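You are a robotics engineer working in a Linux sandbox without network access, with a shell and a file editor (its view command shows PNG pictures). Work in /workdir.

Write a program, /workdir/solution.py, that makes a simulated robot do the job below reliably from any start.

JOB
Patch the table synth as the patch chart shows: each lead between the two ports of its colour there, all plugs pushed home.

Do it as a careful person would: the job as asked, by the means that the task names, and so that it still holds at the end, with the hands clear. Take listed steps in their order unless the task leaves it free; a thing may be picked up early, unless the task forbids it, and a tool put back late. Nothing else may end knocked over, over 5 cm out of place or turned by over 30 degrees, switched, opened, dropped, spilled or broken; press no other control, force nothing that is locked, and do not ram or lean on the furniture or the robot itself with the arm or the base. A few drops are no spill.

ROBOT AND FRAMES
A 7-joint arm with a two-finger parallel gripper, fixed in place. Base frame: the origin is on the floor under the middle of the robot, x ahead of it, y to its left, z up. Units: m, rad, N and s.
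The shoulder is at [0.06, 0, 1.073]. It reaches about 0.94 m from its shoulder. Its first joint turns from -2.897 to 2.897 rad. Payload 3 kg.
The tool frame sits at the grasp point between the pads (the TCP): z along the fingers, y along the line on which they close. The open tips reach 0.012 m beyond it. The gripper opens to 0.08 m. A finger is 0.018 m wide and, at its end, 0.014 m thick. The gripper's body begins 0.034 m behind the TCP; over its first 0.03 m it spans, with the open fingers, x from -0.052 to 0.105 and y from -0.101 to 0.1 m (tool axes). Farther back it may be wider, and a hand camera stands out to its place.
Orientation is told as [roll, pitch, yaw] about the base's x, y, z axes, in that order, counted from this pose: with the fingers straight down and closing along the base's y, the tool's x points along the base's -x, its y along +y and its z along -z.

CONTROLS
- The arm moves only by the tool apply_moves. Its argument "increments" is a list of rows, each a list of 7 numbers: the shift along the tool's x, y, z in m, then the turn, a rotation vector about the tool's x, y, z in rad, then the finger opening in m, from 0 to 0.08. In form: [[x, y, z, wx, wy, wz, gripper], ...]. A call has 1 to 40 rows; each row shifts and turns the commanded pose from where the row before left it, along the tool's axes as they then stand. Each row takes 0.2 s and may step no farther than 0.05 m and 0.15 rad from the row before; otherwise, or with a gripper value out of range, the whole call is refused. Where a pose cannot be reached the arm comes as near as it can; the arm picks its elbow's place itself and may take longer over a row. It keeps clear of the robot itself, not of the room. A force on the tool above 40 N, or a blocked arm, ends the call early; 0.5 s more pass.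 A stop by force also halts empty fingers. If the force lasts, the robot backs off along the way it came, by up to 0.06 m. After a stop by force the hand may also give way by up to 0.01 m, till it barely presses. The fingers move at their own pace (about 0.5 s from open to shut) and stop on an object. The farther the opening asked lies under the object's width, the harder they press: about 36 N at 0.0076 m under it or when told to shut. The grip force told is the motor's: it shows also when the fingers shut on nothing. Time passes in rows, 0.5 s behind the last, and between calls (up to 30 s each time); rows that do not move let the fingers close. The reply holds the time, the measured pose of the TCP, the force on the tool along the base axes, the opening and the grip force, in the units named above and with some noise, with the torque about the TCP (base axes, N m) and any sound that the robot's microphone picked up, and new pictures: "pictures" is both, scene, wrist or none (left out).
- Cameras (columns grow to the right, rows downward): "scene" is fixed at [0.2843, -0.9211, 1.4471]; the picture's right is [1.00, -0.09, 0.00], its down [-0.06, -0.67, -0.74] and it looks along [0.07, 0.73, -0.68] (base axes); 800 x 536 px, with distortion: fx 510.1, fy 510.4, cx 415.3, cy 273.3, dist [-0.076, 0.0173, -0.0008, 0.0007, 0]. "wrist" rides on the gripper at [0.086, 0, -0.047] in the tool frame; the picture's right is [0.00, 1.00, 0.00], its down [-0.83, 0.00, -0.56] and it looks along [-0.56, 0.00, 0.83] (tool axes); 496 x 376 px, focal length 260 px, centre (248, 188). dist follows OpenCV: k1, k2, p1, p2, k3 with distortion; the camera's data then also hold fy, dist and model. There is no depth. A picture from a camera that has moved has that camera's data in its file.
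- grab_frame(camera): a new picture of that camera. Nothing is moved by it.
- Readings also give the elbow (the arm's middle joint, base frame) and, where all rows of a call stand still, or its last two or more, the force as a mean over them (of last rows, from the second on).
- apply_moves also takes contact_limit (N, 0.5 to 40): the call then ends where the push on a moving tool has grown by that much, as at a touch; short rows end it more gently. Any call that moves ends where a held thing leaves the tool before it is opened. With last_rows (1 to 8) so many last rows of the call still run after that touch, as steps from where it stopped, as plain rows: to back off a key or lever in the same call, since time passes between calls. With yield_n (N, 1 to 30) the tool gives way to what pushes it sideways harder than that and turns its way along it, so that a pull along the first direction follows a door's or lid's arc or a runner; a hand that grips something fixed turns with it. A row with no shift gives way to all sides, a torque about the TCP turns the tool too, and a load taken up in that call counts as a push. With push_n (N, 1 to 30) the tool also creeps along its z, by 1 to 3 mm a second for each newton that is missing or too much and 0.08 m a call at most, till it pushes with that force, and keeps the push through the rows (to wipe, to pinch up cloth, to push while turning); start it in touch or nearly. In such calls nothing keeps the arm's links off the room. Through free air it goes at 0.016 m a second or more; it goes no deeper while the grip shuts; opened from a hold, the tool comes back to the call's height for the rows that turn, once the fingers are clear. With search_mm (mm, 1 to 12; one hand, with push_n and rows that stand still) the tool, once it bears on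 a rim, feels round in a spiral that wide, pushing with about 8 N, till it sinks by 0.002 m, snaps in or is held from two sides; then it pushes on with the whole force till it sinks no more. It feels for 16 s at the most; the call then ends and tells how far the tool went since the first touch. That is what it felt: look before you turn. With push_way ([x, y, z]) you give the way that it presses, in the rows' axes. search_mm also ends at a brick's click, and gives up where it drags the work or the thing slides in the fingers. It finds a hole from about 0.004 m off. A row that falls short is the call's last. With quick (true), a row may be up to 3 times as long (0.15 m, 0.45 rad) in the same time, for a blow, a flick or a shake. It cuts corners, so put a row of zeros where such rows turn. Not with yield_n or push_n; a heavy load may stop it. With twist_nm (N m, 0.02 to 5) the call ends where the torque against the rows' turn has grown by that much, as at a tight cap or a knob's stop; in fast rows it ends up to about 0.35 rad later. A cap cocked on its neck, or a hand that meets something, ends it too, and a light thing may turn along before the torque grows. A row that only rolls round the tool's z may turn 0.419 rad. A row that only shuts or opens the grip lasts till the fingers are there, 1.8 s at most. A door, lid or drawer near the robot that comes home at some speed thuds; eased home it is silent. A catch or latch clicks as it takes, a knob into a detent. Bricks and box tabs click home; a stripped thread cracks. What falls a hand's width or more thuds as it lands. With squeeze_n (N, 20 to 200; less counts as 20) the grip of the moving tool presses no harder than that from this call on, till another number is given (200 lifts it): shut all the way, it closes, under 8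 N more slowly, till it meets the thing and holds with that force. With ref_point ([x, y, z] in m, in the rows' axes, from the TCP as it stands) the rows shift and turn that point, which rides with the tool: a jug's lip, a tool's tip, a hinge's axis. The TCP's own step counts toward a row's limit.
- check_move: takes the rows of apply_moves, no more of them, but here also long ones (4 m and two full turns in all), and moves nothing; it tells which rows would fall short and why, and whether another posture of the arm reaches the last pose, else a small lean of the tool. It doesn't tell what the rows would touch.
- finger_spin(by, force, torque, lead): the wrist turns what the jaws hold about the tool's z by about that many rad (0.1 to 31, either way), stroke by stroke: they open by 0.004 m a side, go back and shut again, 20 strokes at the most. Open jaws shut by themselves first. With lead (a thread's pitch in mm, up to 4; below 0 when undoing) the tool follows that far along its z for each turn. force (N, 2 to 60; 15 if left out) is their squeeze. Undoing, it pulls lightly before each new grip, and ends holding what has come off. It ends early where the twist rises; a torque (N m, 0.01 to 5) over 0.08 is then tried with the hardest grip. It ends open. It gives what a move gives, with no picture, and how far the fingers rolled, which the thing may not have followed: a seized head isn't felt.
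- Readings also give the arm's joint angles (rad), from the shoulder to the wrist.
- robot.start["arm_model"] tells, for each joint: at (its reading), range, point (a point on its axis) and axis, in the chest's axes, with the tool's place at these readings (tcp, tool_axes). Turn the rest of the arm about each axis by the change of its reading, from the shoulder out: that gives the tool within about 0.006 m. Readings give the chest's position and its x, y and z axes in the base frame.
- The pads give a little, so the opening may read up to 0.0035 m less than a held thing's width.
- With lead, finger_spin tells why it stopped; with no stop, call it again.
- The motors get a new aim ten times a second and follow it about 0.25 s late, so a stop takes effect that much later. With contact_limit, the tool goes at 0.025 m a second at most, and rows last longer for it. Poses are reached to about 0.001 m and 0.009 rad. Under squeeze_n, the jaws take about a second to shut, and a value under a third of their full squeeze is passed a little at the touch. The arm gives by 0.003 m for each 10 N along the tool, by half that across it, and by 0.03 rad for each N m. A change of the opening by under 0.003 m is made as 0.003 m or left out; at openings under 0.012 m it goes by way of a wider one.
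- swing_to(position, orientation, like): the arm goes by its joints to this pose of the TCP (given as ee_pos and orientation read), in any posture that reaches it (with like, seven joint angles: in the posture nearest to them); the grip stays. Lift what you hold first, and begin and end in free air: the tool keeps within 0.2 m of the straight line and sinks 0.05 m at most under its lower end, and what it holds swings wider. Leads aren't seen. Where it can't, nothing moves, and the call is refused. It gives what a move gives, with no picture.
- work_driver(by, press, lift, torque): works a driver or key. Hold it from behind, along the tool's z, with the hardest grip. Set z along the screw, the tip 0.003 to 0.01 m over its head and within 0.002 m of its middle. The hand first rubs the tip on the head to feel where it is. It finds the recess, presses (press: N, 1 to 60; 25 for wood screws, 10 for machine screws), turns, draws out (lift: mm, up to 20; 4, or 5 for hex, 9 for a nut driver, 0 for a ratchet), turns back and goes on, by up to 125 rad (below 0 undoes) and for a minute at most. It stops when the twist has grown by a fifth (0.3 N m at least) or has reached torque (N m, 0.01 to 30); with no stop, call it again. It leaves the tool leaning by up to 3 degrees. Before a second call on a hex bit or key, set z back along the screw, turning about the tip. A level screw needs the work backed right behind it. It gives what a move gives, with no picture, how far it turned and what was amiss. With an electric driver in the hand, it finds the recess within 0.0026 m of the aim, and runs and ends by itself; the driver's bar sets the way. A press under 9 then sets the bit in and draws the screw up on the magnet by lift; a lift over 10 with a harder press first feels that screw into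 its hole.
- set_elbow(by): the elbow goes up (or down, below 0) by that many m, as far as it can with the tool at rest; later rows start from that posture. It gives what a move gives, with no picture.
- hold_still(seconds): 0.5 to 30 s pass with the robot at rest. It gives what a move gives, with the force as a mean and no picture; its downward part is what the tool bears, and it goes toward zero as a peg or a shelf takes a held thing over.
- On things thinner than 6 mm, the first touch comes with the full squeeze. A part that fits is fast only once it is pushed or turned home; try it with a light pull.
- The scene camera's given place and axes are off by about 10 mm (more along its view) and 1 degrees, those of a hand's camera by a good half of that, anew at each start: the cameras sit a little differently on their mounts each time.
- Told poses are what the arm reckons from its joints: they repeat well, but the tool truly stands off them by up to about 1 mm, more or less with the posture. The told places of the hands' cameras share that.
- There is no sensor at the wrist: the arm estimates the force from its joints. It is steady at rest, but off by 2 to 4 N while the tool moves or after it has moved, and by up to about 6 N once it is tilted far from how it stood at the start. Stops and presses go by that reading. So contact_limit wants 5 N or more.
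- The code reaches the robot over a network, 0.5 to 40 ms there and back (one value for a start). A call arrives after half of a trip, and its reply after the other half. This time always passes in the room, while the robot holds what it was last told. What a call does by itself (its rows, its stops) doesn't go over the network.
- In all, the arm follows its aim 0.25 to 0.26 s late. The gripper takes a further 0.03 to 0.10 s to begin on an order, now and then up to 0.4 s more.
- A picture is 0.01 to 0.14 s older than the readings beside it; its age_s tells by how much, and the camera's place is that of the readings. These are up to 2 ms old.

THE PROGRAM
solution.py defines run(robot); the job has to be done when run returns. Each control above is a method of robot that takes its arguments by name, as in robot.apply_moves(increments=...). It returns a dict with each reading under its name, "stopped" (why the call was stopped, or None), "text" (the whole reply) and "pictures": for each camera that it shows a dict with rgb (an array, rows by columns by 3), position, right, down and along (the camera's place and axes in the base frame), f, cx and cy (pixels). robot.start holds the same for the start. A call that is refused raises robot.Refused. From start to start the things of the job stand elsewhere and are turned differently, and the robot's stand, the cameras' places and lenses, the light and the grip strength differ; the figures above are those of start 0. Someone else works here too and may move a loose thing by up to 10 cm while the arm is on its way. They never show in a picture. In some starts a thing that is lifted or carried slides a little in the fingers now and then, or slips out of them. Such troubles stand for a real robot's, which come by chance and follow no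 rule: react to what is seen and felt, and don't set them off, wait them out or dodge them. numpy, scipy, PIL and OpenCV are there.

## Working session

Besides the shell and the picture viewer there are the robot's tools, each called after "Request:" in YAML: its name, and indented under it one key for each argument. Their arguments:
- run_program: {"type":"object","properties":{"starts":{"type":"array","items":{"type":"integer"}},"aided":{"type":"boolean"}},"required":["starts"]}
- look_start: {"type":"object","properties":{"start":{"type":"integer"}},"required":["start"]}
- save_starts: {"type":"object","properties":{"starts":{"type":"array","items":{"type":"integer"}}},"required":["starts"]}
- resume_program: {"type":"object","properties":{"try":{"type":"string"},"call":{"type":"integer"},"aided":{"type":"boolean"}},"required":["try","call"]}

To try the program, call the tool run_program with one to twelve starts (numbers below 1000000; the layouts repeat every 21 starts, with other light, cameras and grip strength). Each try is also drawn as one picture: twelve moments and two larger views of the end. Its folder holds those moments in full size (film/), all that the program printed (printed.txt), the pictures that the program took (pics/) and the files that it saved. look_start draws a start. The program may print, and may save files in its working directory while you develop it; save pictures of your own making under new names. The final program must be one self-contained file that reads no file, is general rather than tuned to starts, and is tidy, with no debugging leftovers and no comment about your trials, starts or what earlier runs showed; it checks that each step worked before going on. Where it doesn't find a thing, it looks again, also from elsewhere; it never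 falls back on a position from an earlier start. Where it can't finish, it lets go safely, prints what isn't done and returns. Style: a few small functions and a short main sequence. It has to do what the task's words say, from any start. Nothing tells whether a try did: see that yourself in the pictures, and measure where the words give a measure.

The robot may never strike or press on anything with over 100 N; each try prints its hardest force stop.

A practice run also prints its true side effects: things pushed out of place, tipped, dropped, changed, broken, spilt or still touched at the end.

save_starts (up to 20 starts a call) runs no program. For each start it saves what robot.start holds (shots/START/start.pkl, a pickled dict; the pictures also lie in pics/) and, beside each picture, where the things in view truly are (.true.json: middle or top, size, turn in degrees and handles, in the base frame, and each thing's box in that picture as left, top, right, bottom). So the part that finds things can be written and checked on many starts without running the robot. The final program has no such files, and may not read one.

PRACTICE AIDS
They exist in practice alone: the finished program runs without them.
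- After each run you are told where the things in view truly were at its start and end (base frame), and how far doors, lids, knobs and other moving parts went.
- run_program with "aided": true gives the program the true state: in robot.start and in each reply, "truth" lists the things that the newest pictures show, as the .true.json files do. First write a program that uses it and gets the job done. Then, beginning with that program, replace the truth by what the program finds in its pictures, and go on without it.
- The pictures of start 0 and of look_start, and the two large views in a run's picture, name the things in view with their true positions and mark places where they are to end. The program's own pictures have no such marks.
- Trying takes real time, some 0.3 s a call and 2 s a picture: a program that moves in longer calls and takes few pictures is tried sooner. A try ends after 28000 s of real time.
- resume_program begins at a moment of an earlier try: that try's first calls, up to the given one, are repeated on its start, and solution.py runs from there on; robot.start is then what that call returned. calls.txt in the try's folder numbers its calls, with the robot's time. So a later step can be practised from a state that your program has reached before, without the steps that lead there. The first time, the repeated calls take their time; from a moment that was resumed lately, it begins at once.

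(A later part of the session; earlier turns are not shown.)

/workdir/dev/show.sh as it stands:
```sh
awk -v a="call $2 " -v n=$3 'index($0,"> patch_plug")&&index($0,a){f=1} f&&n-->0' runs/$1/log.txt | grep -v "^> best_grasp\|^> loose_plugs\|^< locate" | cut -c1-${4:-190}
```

```bash
cd /workdir && bash dev/show.sh 022_start0 441 75 200; echo; bash dev/show.sh 022_start0 553 62 200
```

```text
> patch_plug [green] call 441 t 771.7 q [-0.267, 0.133, -0.239, 2.464, 0.143, 0.579, 0.878]
> pick [green] call 441 t 771.7 q [-0.267, 0.133, -0.239, 2.464, 0.143, 0.579, 0.878]
> locate [green] call 441 t 771.7 q [-0.267, 0.133, -0.239, 2.464, 0.143, 0.579, 0.878]
  pic 081_locate
  pic 082_locate
< loose_plugs [[0.9713, [0.3868 0.1154 0.7354 4.6186 0.    ]], [0.9679, [0.4246 0.1175 0.7354 4.5479 0.    ]]] cpu 2.0
< best_grasp [[0.3868 0.1154 0.7354 4.6186 0.    ], [[0.3874 0.1224 0.7442 0.     0.35   1.477 ], 0.0230, [-0.003  -0.      0.0083], [0.9394 0.     0.3429], 0.0540]] cpu 0.3
  pic 083_pick
  pic 084_pick
< loose_plugs [[0.9315, [0.3864 0.1179 0.7354 4.6157 0.    ]], [0.9307, [0.4246 0.1199 0.7354 4.5673 0.    ]]] cpu 1.3
< best_grasp [[0.3864 0.1179 0.7354 4.6157 0.    ], [[0.3871 0.1248 0.7442 0.     0.35   1.4741], 0.0230, [-0.003   0.      0.0083], [0.9394 0.     0.3429], 0.0540]] cpu 0.2
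< pick [[-0.003   0.      0.0083], [0.9394 0.     0.3429], 0.0540] cpu 3.9
> stand_up [[-0.003   0.      0.0083], [0.9394 0.     0.3429], 0.0540] call 455 t 794.4 q [0.209, 0.23, 0.178, 2.686, -0.745, 0.52, -0.377]
< stand_up [-0.0057  0.      0.0623] cpu 0.2
> lay_out [green, [3, 1], [ 0.4442 -0.471   0.7284]] call 463 t 811.4 q [0.187, -0.176, -0.4, 2.976, -0.19, 0.34, -1.667]
> measure_tip [[3, 1], [-0.0057  0.      0.0623], -1.4970] call 468 t 832.1 q [-0.176, 0.063, -0.354, 2.639, 0.061, 0.44, 0.913]
  pic 085_measure_tip
   472 {'contact_limit': 6} [0.4152, -0.222, 0.8374] [-0.002, 0.002, -1.499] F [0.3, 0.9, 0.0] 0.0128  stopped in row 5: the force on the tool changed by as much as was asked; th
  pic 086_measure_tip
< find_pin [0.8232009, 0.0019, 0.0463, 0.0788] cpu 0.0
< measure_tip [0.0052 0.0013 0.064 ] cpu 0.3
> enter [[3, 1], [0.0052 0.0013 0.064 ], -1.4970, -0.1707] call 476 t 838.5 q [-0.176, 0.105, -0.347, 2.637, 0.089, 0.407, 0.894]
   480 {'contact_limit': 6} [0.4256, -0.2202, 0.836] [0.002, -0.173, -1.495] F [0.0, 1.9, -0.2] 0.0128  stopped in row 4: the force on the tool changed by as much as was asked; th
   483 {'contact_limit': 6} [0.4266, -0.2227, 0.8361] [0.004, -0.173, -1.495] F [1.2, -0.7, 0.6] 0.0128  stopped in row 4: the force on the tool changed by as much as was asked; th
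   488 {'contact_limit': 6} [0.4264, -0.2178, 0.836] [0.005, -0.166, -1.496] F [0.0, 0.3, 1.9] 0.0128  stopped in row 4: the force on the tool changed by as much as was asked; th
   491 {'contact_limit': 6} [0.425, -0.2199, 0.8359] [-0.005, -0.173, -1.501] F [0.0, 1.1, 1.2] 0.0128  stopped in row 4: the force on the tool changed by as much as was asked; th
   496 {'contact_limit': 6} [0.4281, -0.22, 0.8359] [-0.005, -0.173, -1.492] F [0.4, 1.1, 0.9] 0.0128  stopped in row 4: the force on the tool changed by as much as was asked; th
   501 {'contact_limit': 6} [0.4262, -0.2244, 0.8359] [-0.007, -0.173, -1.492] F [-0.9, -0.1, -0.4] 0.0128  stopped in row 5: the force on the tool changed by as much as was asked; th
   506 {'contact_limit': 6} [0.4258, -0.2146, 0.8342] [-0.009, -0.169, -1.491] F [-0.6, 0.5, 0.0] 0.0128  stopped in row 5: the force on the tool changed by as much as was asked; th
! enter: the pin does not find its port
! patch_plug: the pin does not find its port
green: the pin does not find its port
> let_go [green] call 507 t 870.9 q [-0.04, 0.133, -0.487, 2.693, -0.332, 0.255, 1.288]
   510 {'contact_limit': 6} [0.443, -0.4506, 0.7927] [0.004, -0.002, -1.504] F [0.8, 0.4, 0.7] 0.0128  stopped in row 5: the force on the tool changed by as much as was asked; th
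> patch_plug [green] call 512 t 882.5 q [-0.401, 0.412, -0.476, 2.061, 0.283, 0.726, 0.449]
> pick [green] call 512 t 882.5 q [-0.401, 0.412, -0.476, 2.061, 0.283, 0.726, 0.449]
> locate [green] call 512 t 882.5 q [-0.401, 0.412, -0.476, 2.061, 0.283, 0.726, 0.449]
  pic 087_locate
  pic 088_locate
< loose_plugs [[0.9305, [ 0.4179 -0.4616  0.7354  1.0688  0.    ]], [0.9199, [ 0.3798 -0.5825  0.7354  3.5806  0.    ]]] cpu 1.4
< best_grasp [[ 0.3798 -0.5825  0.7354  3.5806  0.    ], [[ 0.3861 -0.5796  0.7442  0.      0.35    0.439 ], 0.0230, [-0.003   0.      0.0083], [0.9394 0.     0.3429], 0.0540]] cpu 0.3
  pic 089_pick
  pic 090_pick
< loose_plugs [[0.9359, [ 0.3808 -0.582   0.7354  3.6147  0.    ]]] cpu 1.2
< best_grasp [[ 0.3808 -0.582   0.7354  3.6147  0.    ], [[ 0.387  -0.5789  0.7442  0.      0.35    0.4731], 0.0230, [-0.003   0.      0.0083], [0.9394 0.     0.3429], 0.0540]] cpu 0.2
< pick [[-0.003   0.      0.0083], [0.9394 0.     0.3429], 0.0540] cpu 3.2
> stand_up [[-0.003   0.      0.0083], [0.9394 0.     0.3429], 0.0540] call 527 t 907.1 q [-0.721, 0.815, -0.309, 1.686, -0.188, 0.731, -1.272]
< stand_up [-0.0057  0.      0.0623] cpu 0.2
> lay_out [green, [3, 1], [ 0.4445 -0.4703  0.7284]] call 532 t 923.9 q [-0.337, 0.246, -0.48, 2.445, 0.248, 0.49, 0.483]
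> measure_tip [[3, 1], [-0.0057  0.      0.0623], -1.5020] call 536 t 937.9 q [-0.099, 0.065, -0.429, 2.639, 0.058, 0.442, 0.923]
  pic 091_measure_tip
   542 {'contact_limit': 6} [0.4157, -0.2214, 0.8364] [0.005, -0.002, -1.507] F [0.7, 0.6, 0.2] 0.013  stopped in row 5: the force on the tool changed by as much as was asked; th
  pic 092_measure_tip
< find_pin [0.64732677, -0.0001, 0.0363, 0.0688] cpu 0.0
< measure_tip [-0.0019 -0.0002  0.063 ] cpu 0.3
> enter [[3, 1], [-0.0019 -0.0002  0.063 ], -1.5020, -0.0597] call 547 t 947.1 q [-0.105, 0.11, -0.417, 2.635, 0.106, 0.41, 0.881]
< enter [ 0.4276 -0.2205  0.8362  0.     -0.0597 -1.502 ] cpu 0.0
> push_home [[ 0.4276 -0.2205  0.8362  0.     -0.0597 -1.502 ]] call 549 t 950.4 q [-0.11, 0.218, -0.384, 2.641, 0.115, 0.276, 0.913]
   550 {'push_n': 29, 'yield_n': 1} [0.4279, -0.2203, 0.8057] [0.007, -0.074, -1.512] F [-3.1, 2.3, 19.1] 0.013 snap None
   551 {} [0.4276, -0.2202, 0.8057] [0.009, -0.075, -1.512] F [0.4, 0.9, 6.7] 0.013  None
> patch_plug [green] call 553 t 956.5 q [-0.016, -0.007, -0.524, 2.669, -0.143, 0.435, 1.1]
> pick [green] call 553 t 956.5 q [-0.016, -0.007, -0.524, 2.669, -0.143, 0.435, 1.1]
> locate [green] call 553 t 956.5 q [-0.016, -0.007, -0.524, 2.669, -0.143, 0.435, 1.1]
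  pic 093_locate
  pic 094_locate

> patch_plug [green] call 553 t 956.5 q [-0.016, -0.007, -0.524, 2.669, -0.143, 0.435, 1.1]
> pick [green] call 553 t 956.5 q [-0.016, -0.007, -0.524, 2.669, -0.143, 0.435, 1.1]
> locate [green] call 553 t 956.5 q [-0.016, -0.007, -0.524, 2.669, -0.143, 0.435, 1.1]
  pic 093_locate
  pic 094_locate
< loose_plugs [[0.9462, [ 0.4616 -0.4016  0.7354  3.5295  0.    ]]] cpu 1.4
< best_grasp [[ 0.4616 -0.4016  0.7354  3.5295  0.    ], [[ 0.4681 -0.3989  0.7443  0.1     0.      0.3879], 0.0230, [ 0.     -0.      0.0089], [1. 0. 0.], 0.0540]] cpu 0.4
  pic 095_pick
  pic 096_pick
< loose_plugs [[0.8369, [ 0.4639 -0.4017  0.7354  3.5256  0.    ]]] cpu 1.8
< best_grasp [[ 0.4639 -0.4017  0.7354  3.5256  0.    ], [[ 0.4704 -0.3991  0.7443  0.1     0.      0.384 ], 0.0230, [ 0.     -0.      0.0089], [ 1. -0. -0.], 0.0540]] cpu 0.4
   565 {'contact_limit': 7} [0.4704, -0.3997, 0.7568] [0.099, -0.002, 0.384] F [-0.3, 1.6, 1.1] 0.0229  stopped in row 5: the force on the tool changed by as much as was asked; th
   567 {} [0.4935, -0.3898, 0.7699] [0.105, -0.019, 0.414] F [-15.3, -4.1, 1.7] 0.0229  None
   568 {} [0.4994, -0.3899, 0.7706] [0.101, -0.009, 0.392] F [-17.7, -9.1, 5.1] 0.0229  None
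   569 {} [0.505, -0.3836, 0.7698] [0.103, 0.011, 0.365] F [-5.6, -2.9, 4.1] 0.0229  None
   571 {'contact_limit': 7} [0.5011, -0.3865, 0.7575] [0.096, 0.005, 0.375] F [0.9, 0.1, 2.4] 0.0229  stopped in row 4: the force on the tool changed by as much as was asked; th
! pick: something lies in the fingers' way
! patch_plug: something lies in the fingers' way
green: something lies in the fingers' way
> let_go [green] call 571 t 984.2 q [-0.358, 0.717, -0.361, 1.953, 0.476, 0.648, -1.421]
> patch_plug [yellow] call 573 t 987.7 q [-0.297, 0.504, -0.445, 2.002, 0.353, 0.799, -1.339]
> pick [yellow] call 573 t 987.7 q [-0.297, 0.504, -0.445, 2.002, 0.353, 0.799, -1.339]
> locate [yellow] call 573 t 987.7 q [-0.297, 0.504, -0.445, 2.002, 0.353, 0.799, -1.339]
  pic 097_locate
  pic 098_locate
< loose_plugs [[0.6937, [ 0.3106 -0.475   0.7354  1.4366  0.    ]], [0.6808, [ 0.3455 -0.4775  0.7354  1.4723  0.    ]]] cpu 1.9
< best_grasp [[ 0.3455 -0.4775  0.7354  1.4723  0.    ], [[ 0.3448 -0.4844  0.7442  0.      0.35   -1.6693], 0.0230, [-0.003   0.      0.0083], [ 0.9394 -0.      0.3429], 0.0540]] cpu 0.3
  pic 099_pick
  pic 100_pick
< loose_plugs [[0.8409, [ 0.3119 -0.4771  0.7354  1.4556  0.    ]], [0.7654, [ 0.347  -0.4797  0.7354  1.4175  0.    ]]] cpu 1.6
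< best_grasp [[ 0.347  -0.4797  0.7354  1.4175  0.    ], [[ 0.3459 -0.4866  0.7442  0.      0.35   -1.7241], 0.0230, [-0.003   0.      0.0083], [ 0.9394 -0.      0.3429], 0.0540]] cpu 0.2
< pick [[-0.003   0.      0.0083], [ 0.9394 -0.      0.3429], 0.0540] cpu 4.1
> stand_up [[-0.003   0.      0.0083], [ 0.9394 -0.      0.3429], 0.0540] call 589 t 1011.0 q [-0.436, 0.812, -0.717, 1.866, 0.815, 1.11, 0.108]
< stand_up [-0.0057  0.      0.0623] cpu 0.2
> lay_out [yellow, [1, 1], [0.4535 0.1124 0.7284]] call 597 t 1027.4 q [0.134, 0.375, -0.918, 2.421, 0.569, 0.565, 0.257]
> measure_tip [[1, 1], [-0.0057  0.      0.0623], 1.4350] call 602 t 1046.9 q [1.056, -0.436, -1.574, 2.716, -0.846, 0.599, -1.204]
  pic 101_measure_tip
   truth in hand yellow plug [0.0161 0.0001 0.0149] 67
   605 {'contact_limit': 6} [0.4379, -0.1353, 0.832] [0.002, 0.003, 1.429] F [-2.3, 2.7, -0.2] 0.0128  stopped in row 6: the force on the tool changed by as much as was asked; th
  pic 102_measure_tip
   truth in hand yellow plug [0.0181 0.0001 0.008 ] 87
< find_pin [0.5821126, 0.0004, 0.0373, 0.0693] cpu 0.0
< measure_tip [0.0025 0.0001 0.0586] cpu 0.3
> enter [[1, 1], [0.0025 0.0001 0.0586], 1.4350, -0.1401] call 608 t 1051.9 q [1.199, -0.407, -1.71, 2.7, -0.857, 0.55, -1.185]
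< enter [ 0.4258 -0.1342  0.8318  0.     -0.1401  1.435 ] cpu 0.0
> push_home [[ 0.4258 -0.1342  0.8318  0.     -0.1401  1.435 ]] call 611 t 1056.2 q [1.361, -0.56, -1.977, 2.656, -0.909, 0.497, -1.232]
   612 {'push_n': 29, 'yield_n': 1} [0.4255, -0.133, 0.7953] [0.002, -0.139, 1.424] F [-0.8, 4.7, 13.6] 0.0128  None
   613 {'push_n': 29, 'yield_n': 1} [0.426, -0.1301, 0.7906] [0.012, -0.115, 1.412] F [-1.0, 1.0, 26.6] 0.0128  None
   614 {'push_n': 29, 'yield_n': 1} [0.426, -0.1301, 0.7905] [0.012, -0.112, 1.412] F [-1.0, 1.5, 28.1] 0.0128  None
   615 {'push_n': 29, 'yield_n': 1} [0.4261, -0.13, 0.7904] [0.012, -0.11, 1.41] F [-1.7, -0.4, 30.9] 0.0128  None
   616 {'push_n': 29, 'yield_n': 1} [0.4261, -0.13, 0.7904] [0.012, -0.112, 1.412] F [-1.6, -0.9, 27.8] 0.0128  None
   617 {'push_n': 29, 'yield_n': 1} [0.4261, -0.1299, 0.7904] [0.012, -0.112, 1.412] F [-1.8, -1.0, 27.9] 0.0128  None
```

```bash
cd /workdir && cat dev/mont.py; R=runs/022_start0; python3 dev/mont.py v/a.png 4 1.6 $R/085_measure_tip.pkl:150,120,350,376 $R/086_measure_tip.pkl:150,120,350,376 $R/091_measure_tip.pkl:150,120,350,376 $R/092_measure_tip.pkl:150,120,350,376 $R/101_measure_tip.pkl:150,120,350,376 $R/102_measure_tip.pkl:150,120,350,376 $R/107_measure_tip.pkl:150,120,350,376 $R/108_measure_tip.pkl:150,120,350,376
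```

```text
import sys, pickle, numpy as np, cv2
def load(f):
    if f.endswith('.pkl'): return pickle.load(open(f,'rb'))['rgb'][:,:,::-1].copy()
    return cv2.imread(f)
out, cols, sc = sys.argv[1], int(sys.argv[2]), float(sys.argv[3])
ims=[]
for f in sys.argv[4:]:
    crop=None
    if ':' in f: f,c=f.split(':'); crop=[int(v) for v in c.split(',')]
    im=load(f)
    if crop: im=im[crop[1]:crop[3],crop[0]:crop[2]]
    im=cv2.resize(im,None,fx=sc,fy=sc,interpolation=cv2.INTER_CUBIC if sc>1 else cv2.INTER_AREA)
    cv2.putText(im,f.split('/')[-1][:-4],(5,15),0,0.5,(255,0,255),1); ims.append(im)
h=max(i.shape[0] for i in ims); w=max(i.shape[1] for i in ims)
ims=[cv2.copyMakeBorder(i,0,h-i.shape[0],0,w-i.shape[1],0) for i in ims]
while len(ims)%cols: ims.append(np.zeros_like(ims[0]))
cv2.imwrite(out,np.vstack([np.hstack(ims[i:i+cols]) for i in range(0,len(ims),cols)]))
```

View /workdir/v/a.png

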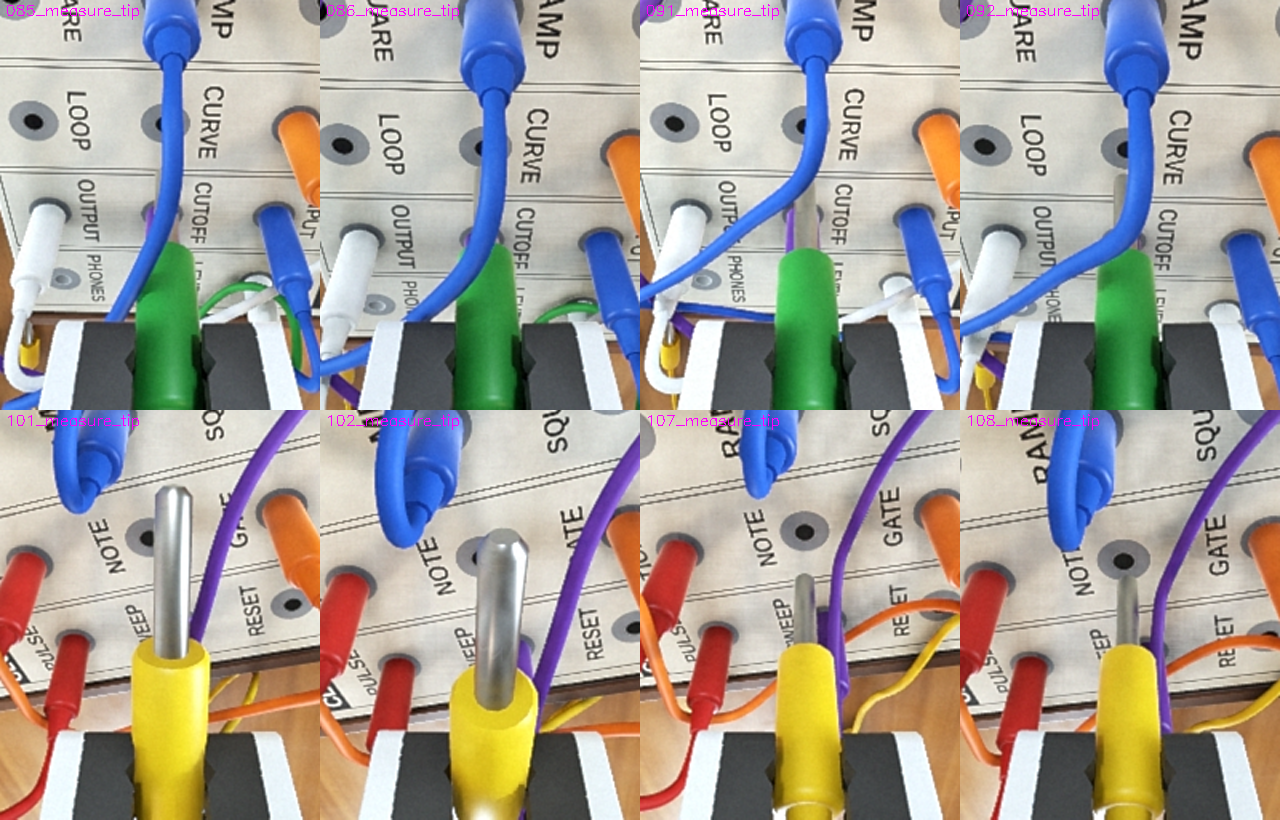

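```bash
cd /workdir && bash dev/show.sh 022_start5 263 80 180
```

```text
> patch_plug [red] call 263 t 453.9 q [0.588, 0.115, 0.449, 2.527, -0.04, 0.525, 1.461]
> pick [red] call 263 t 453.9 q [0.588, 0.115, 0.449, 2.527, -0.04, 0.525, 1.461]
> locate [red] call 263 t 453.9 q [0.588, 0.115, 0.449, 2.527, -0.04, 0.525, 1.461]
  pic 047_locate
  pic 048_locate
< loose_plugs [[0.7654, [0.1555 0.5346 0.7335 3.7817 0.    ]], [0.7367, [0.1434 0.5498 0.7335 3.4949 0.    ]]] cpu 1.7
< best_grasp [[0.1434 0.5498 0.7335 3.4949 0.    ], [[ 0.1402  0.5463  0.7432 -0.1     0.     -0.1467], 0.0320, [0.     0.     0.0094], [ 0.9985 -0.      0.0545], 0.0440]] cpu 0.7
  pic 049_pick
  pic 050_pick
< loose_plugs [[0.7513, [0.1573 0.5342 0.7335 3.7781 0.    ]], [0.6604, [0.1455 0.5495 0.7335 3.5023 0.    ]]] cpu 1.4
< best_grasp [[0.1455 0.5495 0.7335 3.5023 0.    ], [[ 0.1535  0.55    0.7442 -0.1     0.17    0.6107], 0.0275, [-0.0018  0.      0.0103], [0.9897 0.     0.1434], 0.0540]] cpu 0.5
   275 {'contact_limit': 7} [0.1546, 0.5499, 0.7545] [-0.103, 0.166, 0.605] F [1.0, -3.9, 1.5] 0.0281  stopped in row 6: the force on the tool changed by as much as was asked; th
   278 {'contact_limit': 7} [0.1832, 0.5617, 0.7463] [-0.094, 0.171, 0.609] F [1.3, -2.3, -1.1] 0.0278  stopped in row 7: the force on the tool changed by as much as was asked; th
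! pick: the fingers missed a plug
! patch_plug: the fingers missed a plug
red: the fingers missed a plug
> let_go [red] call 281 t 492.9 q [0.906, 0.649, 0.485, 2.012, -0.367, 0.771, 1.011]
   284 {'contact_limit': 6} [0.14, 0.6366, 0.7463] [0.005, 0.002, 2.278] F [1.3, -0.1, -1.7] 0.0267  stopped in row 14: the force on the tool changed by as much as was asked; t
> patch_plug [red] call 286 t 507.0 q [0.789, 0.745, 0.728, 1.819, -0.648, 0.84, -0.438]
> pick [red] call 286 t 507.0 q [0.789, 0.745, 0.728, 1.819, -0.648, 0.84, -0.438]
> locate [red] call 286 t 507.0 q [0.789, 0.745, 0.728, 1.819, -0.648, 0.84, -0.438]
  pic 051_locate
  pic 052_locate
< loose_plugs [[0.7035, [0.1583 0.6282 0.7335 5.4768 0.    ]], [0.6849, [0.1477 0.616  0.7335 5.336  0.    ]]] cpu 1.3
< best_grasp [[0.1583 0.6282 0.7335 5.4768 0.    ], [[0.1513 0.6321 0.7423 0.     0.35   2.0852], 0.0275, [-0.003   0.      0.0083], [ 0.9394 -0.      0.3429], 0.0540]] cpu 0.5
  pic 053_pick
  pic 054_pick
< loose_plugs [[0.7307, [0.1478 0.6175 0.7335 5.3635 0.    ]]] cpu 0.8
< best_grasp [[0.1478 0.6175 0.7335 5.3635 0.    ], [[ 0.1455  0.6246  0.7449 -0.1     0.35    2.2219], 0.0230, [-0.0038  0.      0.0105], [0.9399 0.     0.3414], 0.0540]] cpu 0.3
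   298 {'contact_limit': 7} [0.1457, 0.6247, 0.7568] [-0.105, 0.351, 2.218] F [1.9, 0.9, 1.1] 0.023  stopped in row 6: the force on the tool changed by as much as was asked; th
   304 {'contact_limit': 7} [0.1264, 0.6505, 0.7469] [-0.098, 0.353, 2.227] F [1.5, -2.7, 2.3] 0.0227  stopped in row 7: the force on the tool changed by as much as was asked; th
! pick: the fingers missed a plug
! patch_plug: the fingers missed a plug
red: the fingers missed a plug
> let_go [red] call 307 t 547.0 q [0.997, 0.885, 0.613, 1.646, -0.881, 1.138, -0.22]
   310 {'contact_limit': 6} [0.1396, 0.6377, 0.7522] [0.005, 0.002, 2.274] F [0.7, 0.5, -0.2] 0.0024  stopped in row 14: the force on the tool changed by as much as was asked; t
> patch_plug [green] call 312 t 559.0 q [0.752, 0.757, 0.771, 1.819, -0.684, 0.857, -0.414]
> pick [green] call 312 t 559.0 q [0.752, 0.757, 0.771, 1.819, -0.684, 0.857, -0.414]
> locate [green] call 312 t 559.0 q [0.752, 0.757, 0.771, 1.819, -0.684, 0.857, -0.414]
  pic 055_locate
  pic 056_locate
< loose_plugs [[0.7672, [0.072  0.5738 0.7335 5.8359 0.    ]]] cpu 1.3
< best_grasp [[0.072  0.5738 0.7335 5.8359 0.    ], [[ 0.0667  0.5791  0.7449 -0.1     0.35    2.6943], 0.0230, [-0.0038  0.      0.0105], [0.9399 0.     0.3414], 0.0540]] cpu 0.4
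  pic 057_pick
  pic 058_pick
< loose_plugs [[0.7499, [0.0697 0.5755 0.7335 5.828  0.    ]]] cpu 1.1
< best_grasp [[0.0697 0.5755 0.7335 5.828  0.    ], [[ 0.0644  0.5808  0.7449 -0.1     0.35    2.6864], 0.0230, [-0.0038  0.      0.0105], [0.9399 0.     0.3414], 0.0540]] cpu 0.4
   324 {'contact_limit': 7} [0.0638, 0.5818, 0.7572] [-0.103, 0.345, 2.689] F [1.2, 1.1, 3.6] 0.0232  stopped in row 5: the force on the tool changed by as much as was asked; th
   328 {'contact_limit': 7} [0.0356, 0.5945, 0.7472] [-0.098, 0.345, 2.693] F [1.3, -0.9, 0.9] 0.0232  stopped in row 7: the force on the tool changed by as much as was asked; th
< pick [[-0.0038  0.      0.0105], [0.9399 0.     0.3414], 0.0540] cpu 3.2
> stand_up [[-0.0038  0.      0.0105], [0.9399 0.     0.3414], 0.0540] call 331 t 584.1 q [1.03, 0.747, 0.649, 1.937, -1.031, 0.969, -0.365]
   337 {} [0.1739, 0.4946, 0.8188] [0.0, -0.023, 2.476] F [0.4, -2.1, -0.9] 0.0  stopped in row 13: the held thing left the tool; the commanded pose is now 
! stand_up: a plug slipped out
! patch_plug: a plug slipped out
green: a plug slipped out
> let_go [green] call 339 t 598.7 q [0.435, 0.433, 0.852, 2.349, -0.581, 0.569, -0.735]
> patch_plug [green] call 341 t 602.2 q [0.141, 0.143, 1.199, 2.351, -0.168, 0.738, -1.016]
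> pick [green] call 341 t 602.2 q [0.141, 0.143, 1.199, 2.351, -0.168, 0.738, -1.016]
> locate [green] call 341 t 602.2 q [0.141, 0.143, 1.199, 2.351, -0.168, 0.738, -1.016]
  pic 059_locate
  pic 060_locate
< loose_plugs [[0.9636, [0.1865 0.556  0.7335 5.7872 0.    ]], [0.9070, [0.1639 0.5042 0.7594 5.8115 0.4899]]] cpu 1.4
```

```bash
cd /workdir && R=runs/022_start5; python3 dev/mont.py v/a.png 3 0.86 $R/048*.pkl $R/049*.pkl $R/050*.pkl $R/052*.pkl $R/054*.pkl $R/056*.pkl $R/058*.pkl $R/060*.pkl $R/062*.pkl
```

```text
(no output)
```

View /workdir/v/a.png

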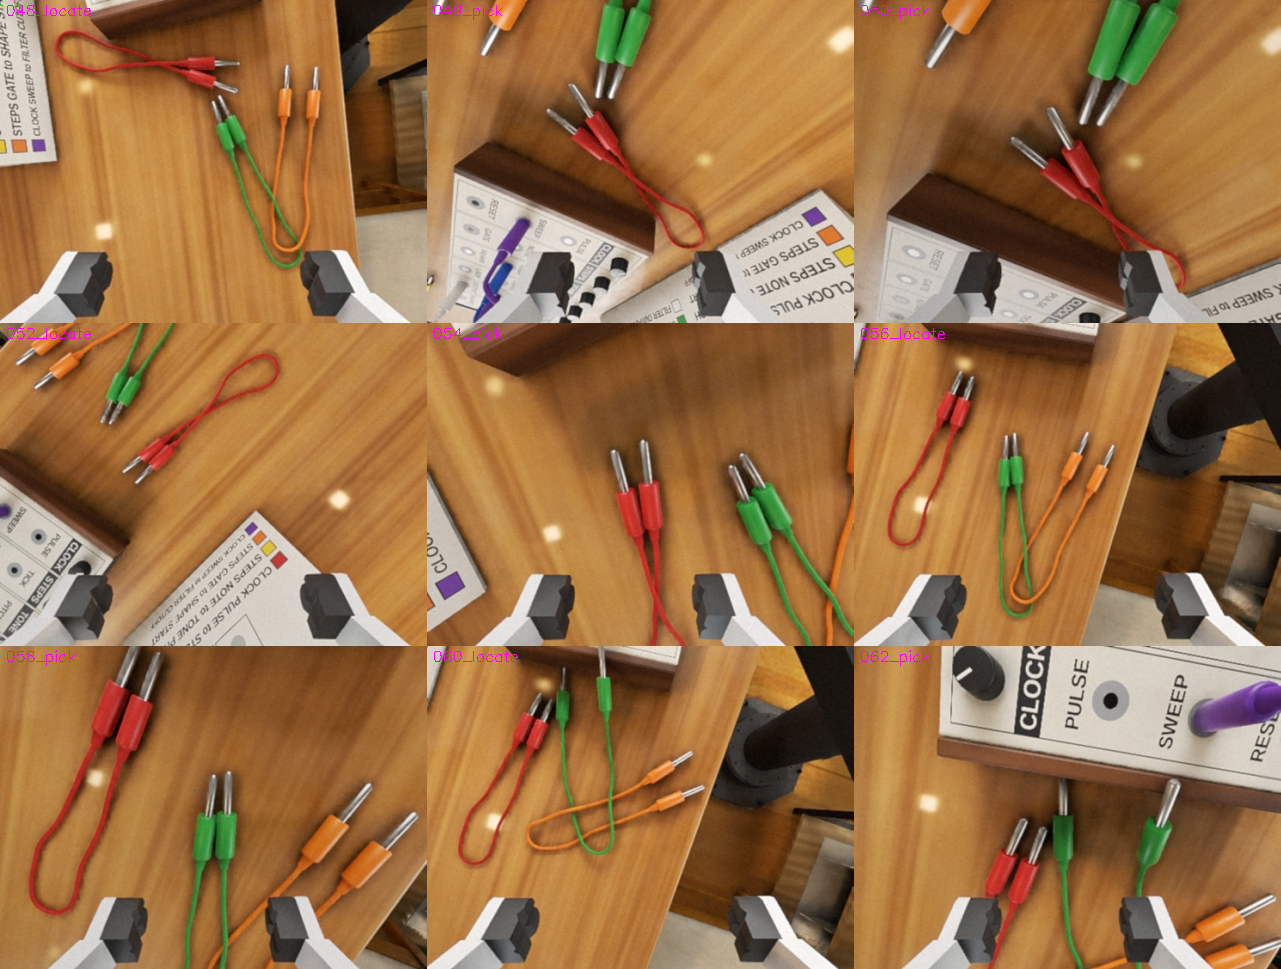

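```bash
cd /workdir && bash dev/show.sh 022_start9 226 30 170 | tail -14; echo; bash dev/show.sh 022_start9 515 34 170 | tail -20; echo;  bash dev/show.sh 022_start9 654 40 170 | tail -24; echo; bash dev/show.sh 022_start14 568 60 170 | grep -v "pic \|^> \|loose_pl"; echo; bash dev/show.sh 022_start5 502 45 170 | tail -28
```

```text
< pick [[-0.003   0.      0.0083], [0.9394 0.     0.3429], 0.0540] cpu 1.0
> stand_up [[-0.003   0.      0.0083], [0.9394 0.     0.3429], 0.0540] call 241 t 417.9 q [-0.326, 0.478, 0.021, 2.222, -0.562, 0.656, -0.721]
< stand_up [-0.0057  0.      0.0623] cpu 0.1
> measure_tip [[2, 1], [-0.0057  0.      0.0623], -1.1201] call 250 t 440.9 q [0.072, 0.225, 0.229, 2.386, -0.093, 0.539, 1.501]
  pic 045_measure_tip
   256 {'contact_limit': 6} [0.5292, 0.1492, 0.8408] [0.002, -0.004, -1.119] F [-0.6, 2.8, 2.0] 0.0127  stopped in row 5: the force on the tool changed by as much as was 
  pic 046_measure_tip
< find_pin [0.5498907, 0.0001, 0.0228, 0.0523] cpu 0.0
! measure_tip: the plug does not stand in the fingers
! patch_plug: the plug does not stand in the fingers
blue: the plug does not stand in the fingers
> let_go [blue] call 259 t 448.2 q [0.082, 0.262, 0.216, 2.386, -0.105, 0.504, 1.511]
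   262 {'contact_limit': 6} [0.5365, -0.1713, 0.7937] [-0.002, -0.004, -1.773] F [0.6, 0.3, -0.8] 0.0127  stopped in row 6: the force on the tool changed by as much as wa
> patch_plug [blue] call 264 t 460.7 q [-0.222, 0.166, -0.12, 2.375, 0.026, 0.604, 1.412]

< loose_plugs [[0.8034, [0.573  0.4546 0.7373 1.4344 0.    ]]] cpu 0.8
< best_grasp [[0.573  0.4546 0.7373 1.4344 0.    ], [[ 0.572   0.4476  0.7451  0.     -0.17    1.4344], 0.0230, [0.0013 0.     0.0077], [-0.9856  0.      0.1692], 0.0540]
< pick [[0.0013 0.     0.0077], [-0.9856  0.      0.1692], 0.0540] cpu 2.6
> stand_up [[0.0013 0.     0.0077], [-0.9856  0.      0.1692], 0.0540] call 530 t 893.1 q [0.061, 0.953, 0.703, 1.717, -0.756, 0.635, -0.319]
< stand_up [0.0057 0.     0.0617] cpu 0.2
> measure_tip [[3, 0], [0.0057 0.     0.0617], -1.2356] call 539 t 917.6 q [0.593, 0.321, -0.407, 2.271, 0.232, 0.586, 1.248]
  pic 087_measure_tip
   truth in hand orange plug [0.0076 0.     0.0288] 2
   543 {'contact_limit': 6} [0.5769, 0.0888, 0.8397] [-0.002, 0.0, -1.232] F [-0.4, 1.0, 1.1] 0.0127  stopped in row 5: the force on the tool changed by as much as was as
  pic 088_measure_tip
   truth in hand orange plug [ 0.0076 -0.0004  0.0289] 2
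< find_pin [0.7434396, -0.0059, 0.0348, 0.0673] cpu 0.0
< measure_tip [ 0.0066 -0.0058  0.0644] cpu 0.3
> enter [[3, 0], [ 0.0066 -0.0058  0.0644], -1.2356, -0.0133] call 547 t 923.9 q [0.579, 0.354, -0.391, 2.267, 0.248, 0.564, 1.232]
   549 {'contact_limit': 6} [0.5935, 0.094, 0.8396] [0.003, -0.014, -1.239] F [-0.6, 0.5, -0.8] 0.0129  stopped in row 4: the force on the tool changed by as much as was 
   552 {'contact_limit': 6} [0.5943, 0.0921, 0.8392] [0.002, -0.014, -1.239] F [0.4, 0.5, 0.2] 0.0129  stopped in row 4: the force on the tool changed by as much as was a
   555 {'contact_limit': 6} [0.5926, 0.097, 0.8392] [-0.005, -0.018, -1.231] F [-0.7, 0.3, -0.8] 0.0129  stopped in row 4: the force on the tool changed by as much as was
   558 {'contact_limit': 6} [0.5915, 0.0935, 0.8389] [0.003, -0.014, -1.232] F [-0.9, -0.3, 3.6] 0.0129  stopped in row 4: the force on the tool changed by as much as was
   561 {'contact_limit': 6} [0.5955, 0.094, 0.8389] [0.003, -0.014, -1.241] F [0.2, 0.9, 0.0] 0.0129  stopped in row 4: the force on the tool changed by as much as was as
   566 {'contact_limit': 6} [0.5948, 0.0895, 0.8389] [-0.005, -0.017, -1.232] F [-0.8, 1.4, 0.4] 0.0129  stopped in row 4: the force on the tool changed by as much as was

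< pick [[0.0013 0.     0.0077], [-0.9856 -0.      0.1692], 0.0540] cpu 2.9
> stand_up [[0.0013 0.     0.0077], [-0.9856 -0.      0.1692], 0.0540] call 668 t 1132.3 q [0.487, 0.712, 0.269, 1.904, -0.106, 0.433, -0.766]
< stand_up [0.0057 0.     0.0617] cpu 0.2
> measure_tip [[2, 0], [0.0057 0.     0.0617], -1.1517] call 674 t 1153.8 q [0.789, 0.377, -0.518, 2.215, 0.311, 0.62, 1.201]
  pic 105_measure_tip
   truth in hand yellow plug [0.0072 0.0001 0.0258] 1
   680 {'contact_limit': 6} [0.5813, 0.1356, 0.8373] [0.0, 0.001, -1.152] F [0.4, 2.1, 0.1] 0.0131  stopped in row 5: the force on the tool changed by as much as was aske
  pic 106_measure_tip
   truth in hand yellow plug [ 0.0068 -0.0004  0.0263] 2
< find_pin [0.4029496, 0.0001, 0.0323, 0.0628] cpu 0.0
< measure_tip [0.005  0.0001 0.062 ] cpu 0.3
> enter [[2, 0], [0.005  0.0001 0.062 ], -1.1517, 0.0108] call 684 t 1162.1 q [0.796, 0.414, -0.524, 2.21, 0.365, 0.6, 1.155]
   686 {'contact_limit': 6} [0.5927, 0.1403, 0.8252] [-0.002, 0.01, -1.152] F [-0.4, 1.4, 0.3] 0.0131  stopped in row 7: the force on the tool changed by as much as was a
< enter [ 0.5921  0.1401  0.8372  0.      0.0108 -1.1517] cpu 0.0
> push_home [[ 0.5921  0.1401  0.8372  0.      0.0108 -1.1517]] call 686 t 1165.2 q [0.752, 0.478, -0.471, 2.196, 0.424, 0.559, 1.112]
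   687 {'push_n': 14, 'yield_n': 1} [0.5927, 0.1395, 0.8195] [0.002, 0.01, -1.152] F [-0.5, 1.9, 8.5] 0.0131  None
   688 {'push_n': 29, 'yield_n': 1} [0.5923, 0.1389, 0.8106] [0.007, 0.017, -1.15] F [-0.1, 1.8, 21.1] 0.0133  None
   689 {'push_n': 29, 'yield_n': 1} [0.5926, 0.1387, 0.8033] [-0.001, 0.012, -1.15] F [-0.7, 1.3, 24.3] 0.0134  None
   690 {'push_n': 29, 'yield_n': 1} [0.5926, 0.1389, 0.8025] [-0.001, 0.012, -1.15] F [0.8, 1.6, 28.5] 0.0134  None
   691 {'push_n': 29, 'yield_n': 1} [0.5927, 0.1389, 0.8024] [-0.001, 0.012, -1.15] F [0.5, 1.6, 30.1] 0.0134  None
   692 {'push_n': 29, 'yield_n': 1} [0.5927, 0.1389, 0.8023] [-0.001, 0.012, -1.15] F [1.2, 1.8, 27.9] 0.0134  None
   693 {'push_n': 29, 'yield_n': 1} [0.5927, 0.1389, 0.8022] [-0.001, 0.012, -1.15] F [0.5, 1.7, 30.2] 0.0134  None
   694 {'push_n': 29, 'yield_n': 1} [0.5927, 0.1389, 0.8021] [-0.001, 0.012, -1.15] F [0.4, 1.7, 30.1] 0.0134  None
   695 {} [0.5924, 0.1389, 0.8023] [-0.002, 0.007, -1.152] F [5.3, 1.7, 9.3] 0.0134  None

  reach 570 swing_to [1.831, 0.007, -2.236, 1.861, 0.003, 1.288, -0.785] N
< best_grasp [[ 0.4579 -0.4624  0.7431  4.6085 -0.0055], [[ 0.4587 -0.4554  0.752   0.      0.35    1.4669], 0.0230, [-0.003   0.      0.0083], [0.9375 0.     0.348 ], 0.
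< best_grasp [[ 0.458  -0.461   0.7362  4.5641  0.    ], [[ 0.4591 -0.4541  0.7451  0.      0.35    1.4225], 0.0230, [-0.003   0.      0.0083], [0.9394 0.     0.3429], 0.
< pick [[-0.003   0.      0.0083], [0.9394 0.     0.3429], 0.0540] cpu 2.2
< stand_up [-0.0057  0.      0.0623] cpu 0.2
   truth in hand yellow plug [-0.0073 -0.0001  0.0232] 14
   598 {'contact_limit': 6} [0.4172, -0.1312, 0.8328] [-0.005, -0.007, -1.54] F [1.6, 0.9, 1.2] 0.0131  stopped in row 6: the force on the tool changed by as much as was 
   truth in hand yellow plug [-0.008  -0.001   0.0229] 14
< find_pin [0.46868053, -0.0001, 0.0123, 0.0448] cpu 0.0
! measure_tip: the plug does not stand in the fingers
! patch_plug: the plug does not stand in the fingers
yellow: the plug does not stand in the fingers
   604 {'contact_limit': 6} [0.4714, -0.4055, 0.7972] [0.0, -0.001, -1.6] F [0.5, 4.1, 2.7] 0.0131  stopped in row 5: the force on the tool changed by as much as was aske
  reach 608 swing_to [-0.56, -0.009, -0.223, 1.866, 0.0, 1.285, -0.784] N
< best_grasp [[ 0.4824 -0.3947  0.7692  1.4358 -0.9761], [[ 0.4819 -0.3985  0.7829  0.      0.17   -1.7058], 0.0230, [-0.0013  0.      0.0077], [0.4121 0.     0.9112], 0.
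< best_grasp [[ 0.4838 -0.3941  0.7812  1.339  -0.2975], [[ 0.4822 -0.4006  0.7911  0.      0.17   -1.8025], 0.0230, [-0.0013 -0.      0.0077], [0.8927 0.     0.4507], 0.
< pick [[-0.0013 -0.      0.0077], [0.8927 0.     0.4507], 0.0540] cpu 3.0
   625 {} [0.482, -0.4228, 0.7964] [0.0, -0.007, -1.538] F [2.4, -3.3, 7.3] 0.0126  None
   626 {} [0.4813, -0.4237, 0.7959] [0.002, -0.002, -1.54] F [2.4, -3.9, 9.6] 0.0126  None
   627 {} [0.4821, -0.4231, 0.796] [0.002, 0.0, -1.533] F [1.5, -6.3, 11.3] 0.0129  None
< stand_up [-0.0057  0.      0.0617] cpu 0.2
   634 {'contact_limit': 6} [0.4172, -0.131, 0.8385] [0.001, -0.002, -1.538] F [-0.1, 0.6, 2.7] 0.0117  stopped in row 5: the force on the tool changed by as much as was 
< find_pin [0.55771327, -0.0004, 0.0123, 0.0448] cpu 0.0

< pick [[-0.003   0.      0.0083], [0.9394 0.     0.3429], 0.0540] cpu 2.2
> stand_up [[-0.003   0.      0.0083], [0.9394 0.     0.3429], 0.0540] call 519 t 872.2 q [0.037, 0.618, 0.51, 2.128, -1.176, 0.656, -0.981]
< stand_up [-0.0057  0.      0.0623] cpu 0.2
> measure_tip [[1, 1], [-0.0057  0.      0.0623], -0.2802] call 525 t 894.6 q [0.508, 0.192, 0.613, 2.501, -0.241, 0.492, 1.6]
  pic 085_measure_tip
   truth in hand yellow plug [0.0013 0.0003 0.0224] 4
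   528 {'contact_limit': 6} [0.249, 0.4171, 0.8329] [0.0, -0.004, -0.278] F [0.0, -1.0, -0.6] 0.0132  stopped in row 5: the force on the tool changed by as much as was as
  pic 086_measure_tip
   truth in hand yellow plug [ 0.0011 -0.0008  0.0222] 4
< find_pin [0.23608945, -0.0014, 0.0388, 0.0668] cpu 0.0
< measure_tip [-0.0025 -0.0012  0.0614] cpu 0.3
> enter [[1, 1], [-0.0025 -0.0012  0.0614], -0.2802, -0.0521] call 532 t 900.2 q [0.527, 0.232, 0.583, 2.498, -0.278, 0.463, 1.627]
   536 {'contact_limit': 6} [0.2522, 0.4292, 0.8255] [0.005, -0.051, -0.281] F [-0.5, 0.7, 0.9] 0.0132  stopped in row 6: the force on the tool changed by as much as was 
< enter [ 0.2516  0.4298  0.8327  0.     -0.0521 -0.2802] cpu 0.0
> push_home [[ 0.2516  0.4298  0.8327  0.     -0.0521 -0.2802]] call 536 t 904.9 q [0.625, 0.298, 0.475, 2.484, -0.468, 0.415, 1.792]
   537 {'push_n': 14, 'yield_n': 1} [0.2521, 0.429, 0.8254] [0.005, -0.052, -0.283] F [-0.2, 0.9, 12.8] 0.0132  None
   538 {'push_n': 14} [0.2519, 0.4288, 0.8254] [0.005, -0.054, -0.285] F [6.8, -1.3, 12.6] 0.0132  None
   539 {'push_n': 14, 'yield_n': 1} [0.2519, 0.4288, 0.8254] [0.005, -0.052, -0.283] F [-0.4, 0.6, 15.2] 0.0132  None
   540 {'push_n': 14} [0.2542, 0.428, 0.8231] [0.003, -0.049, -0.283] F [-1.6, 0.1, 11.8] 0.0132  None
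   541 {'push_n': 14, 'yield_n': 1} [0.2544, 0.4282, 0.8228] [0.004, -0.051, -0.283] F [-0.4, -2.1, 15.9] 0.0132  None
   542 {'push_n': 14} [0.2546, 0.4284, 0.8227] [0.0, -0.049, -0.281] F [-0.9, -3.1, 12.2] 0.0132  None
   543 {'push_n': 14, 'yield_n': 1} [0.2547, 0.4282, 0.8225] [0.004, -0.049, -0.283] F [-0.9, -1.9, 14.1] 0.0132  None
   544 {'push_n': 14} [0.2546, 0.4279, 0.8225] [0.009, -0.049, -0.284] F [0.8, 2.8, 12.1] 0.0132  None
   545 {'push_n': 14, 'yield_n': 1} [0.2563, 0.4274, 0.8142] [0.003, -0.052, -0.283] F [1.4, 0.9, 6.1] 0.0132  None
   546 {'push_n': 29, 'yield_n': 1} [0.2573, 0.4277, 0.8034] [-0.003, -0.056, -0.279] F [-0.2, -0.1, 18.8] 0.0132 snap None
   547 {} [0.2573, 0.4274, 0.8034] [-0.003, -0.056, -0.279] F [2.2, 0.8, 5.4] 0.0132  None
not done: {'red': [(0, 0), (1, 0)], 'green': [(3, 1), (5, 1)]}
  pic 087_end
```

```bash
cd /workdir && R=runs/022_start9; S=runs/022_start14; C=130,100,370,376; python3 dev/mont.py v/a.png 5 1.07 $R/045*.pkl:$C $R/046*.pkl:$C $R/087*.pkl:$C $R/088*.pkl:$C $R/106*.pkl:$C $S/093*.pkl:$C $S/094*.pkl:$C $S/099*.pkl:$C $S/100*.pkl:$C runs/022_start5/086*.pkl:$C 2>&1 || true; ls $R/04[56]* $R/08[78]* $R/10[56]* $S/09[349]* $S/100*
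```

```text
Traceback (most recent call last):
  File "/workdir/dev/mont.py", line 10, in <module>
    im=load(f)
  File "/workdir/dev/mont.py", line 3, in load
    if f.endswith('.pkl'): return pickle.load(open(f,'rb'))['rgb'][:,:,::-1].copy()
                                              ~~~~^^^^^^^^
FileNotFoundError: [Errno 2] No such file or directory: 'runs/022_start9/045*.pkl'
runs/022_start14/093_measure_tip.pkl
runs/022_start14/094_measure_tip.pkl
runs/022_start14/099_measure_tip.pkl
runs/022_start14/100_measure_tip.pkl
runs/022_start9/045_measure_tip.pkl
runs/022_start9/046_measure_tip.pkl
runs/022_start9/087_measure_tip.pkl
runs/022_start9/088_measure_tip.pkl
runs/022_start9/105_measure_tip.pkl
runs/022_start9/106_measure_tip.pkl
```

```bash
cd /workdir && R=runs/022_start9; S=runs/022_start14; C=_measure_tip.pkl:130,100,370,376; python3 dev/mont.py v/a.png 4 1.33 $R/045$C $R/046$C $R/087$C $R/088$C $R/106$C $S/093$C $S/094$C $S/100$C
```

```text
(no output)
```

View /workdir/v/a.png

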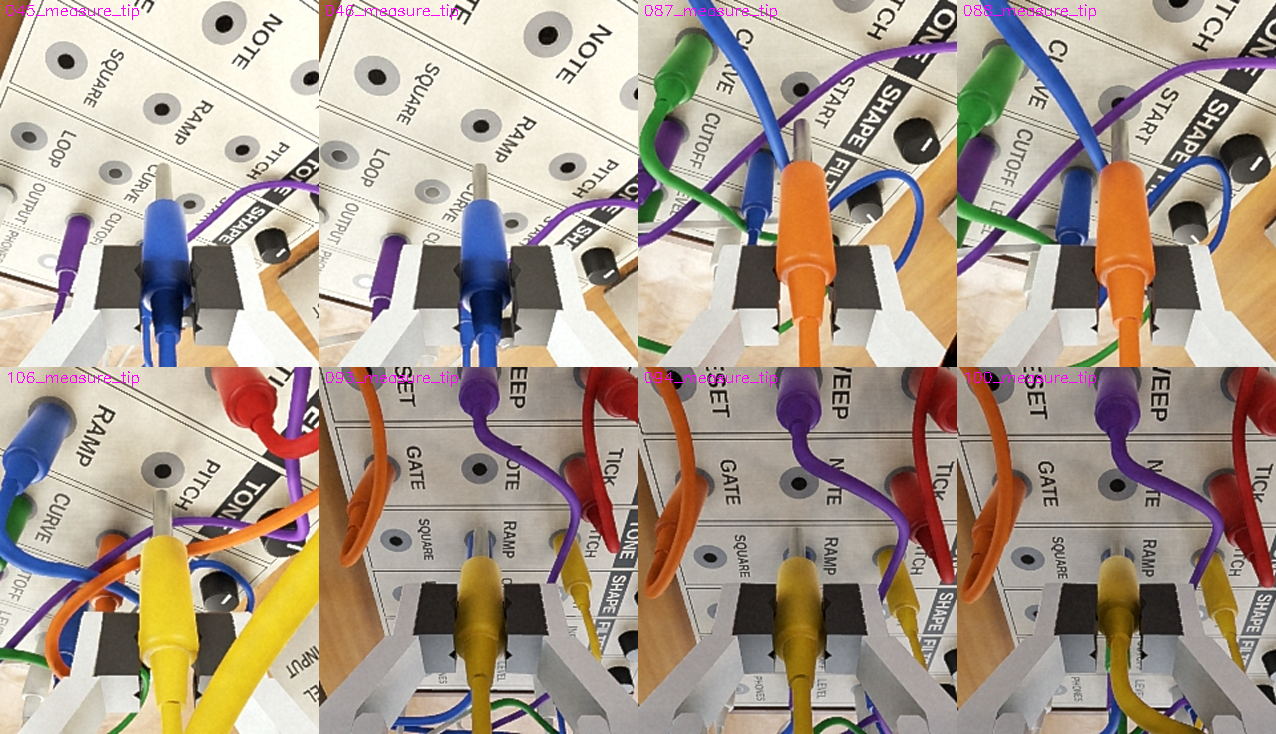

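```bash
cd /workdir && tail -5 runs/022_start9/log.txt | cut -c1-200; ls runs/022_start9/film runs/022_start9 | head -30; python3 dev/mont.py v/a.png 1 3.2 runs/022_start9/107_end.pkl:100,60,420,300; nproc; free -g | head -2
```

```text
   694 {'push_n': 29, 'yield_n': 1} [0.5927, 0.1389, 0.8021] [-0.001, 0.012, -1.15] F [0.4, 1.7, 30.1] 0.0134  None
   695 {} [0.5924, 0.1389, 0.8023] [-0.002, 0.007, -1.152] F [5.3, 1.7, 9.3] 0.0134  None
   696 {'contact_limit': 8} [0.5923, 0.1391, 0.8025] [-0.001, 0.005, -1.15] F [1.4, 2.1, 1.3] 0.0134  stopped in row 3: the force on the tool changed by as much as was asked; th
not done: {}
  pic 107_end
runs/022_start9:
001_.pkl
002_.pkl
003_.pkl
004_.pkl
005_read_chart.pkl
006_read_chart.pkl
007_find_leads.pkl
008_find_leads.pkl
009_find_leads.pkl
010_find_leads.pkl
011_locate.pkl
012_locate.pkl
013_pick.pkl
014_pick.pkl
015_measure_tip.pkl
016_measure_tip.pkl
017_locate.pkl
018_locate.pkl
019_pick.pkl
020_pick.pkl
021_measure_tip.pkl
022_measure_tip.pkl
023_locate.pkl
024_locate.pkl
025_pick.pkl
026_pick.pkl
027_measure_tip.pkl
028_measure_tip.pkl
029_locate.pkl
2
               total        used        free      shared  buff/cache   available
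Mem:               3           0           3           0           0           3
```

View /workdir/v/a.png

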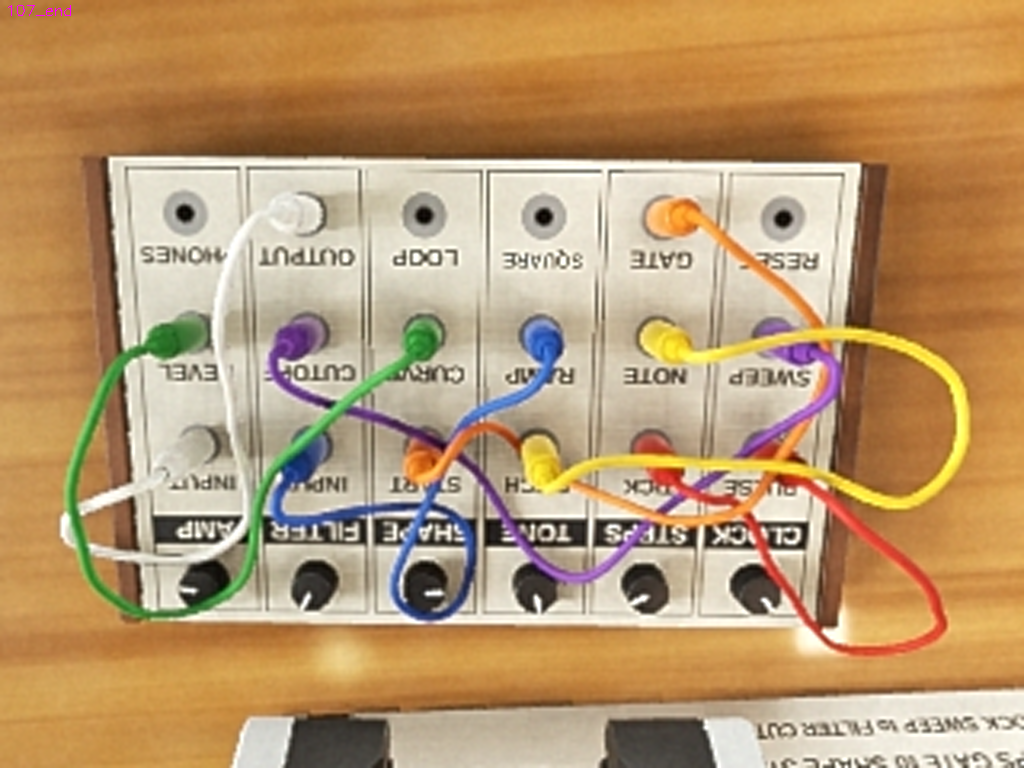

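```bash
cd /workdir && ls runs | tr '\n' ' '; ls shots | tr '\n' ' '; for d in runs/*; do ls $d/*find_leads.pkl 2>/dev/null | head -1; done | awk -F/ '{split($2,a,"_"); f[a[2]]=$0} END{for(k in f) print f[k]}' | sort
```

```text
002_start1 004_start0 005_start0 006_start0 007_start101 007_start202 007_start303 007_start404 008_start0 008_start13 008_start14 008_start16 008_start18 008_start20 008_start48 008_start5 009_start0 010_start0 011_start0 012_start0 013_start0 014_start0 015_start0 016_start0 016_start1 016_start2 016_start3 017_start0 017_start14 017_start17 017_start6 018_start1 019_start0 019_start14 019_start5 019_start9 020_start5 021_start9 022_start0 022_start14 022_start5 022_start9 0 1 10 11 12 13 14 15 16 17 18 19 2 20 3 4 5 6 7 8 9 runs/016_start1/007_find_leads.pkl
runs/016_start2/007_find_leads.pkl
runs/016_start3/007_find_leads.pkl
runs/022_start0/007_find_leads.pkl
runs/022_start14/007_find_leads.pkl
runs/022_start5/007_find_leads.pkl
runs/022_start9/007_find_leads.pkl
```

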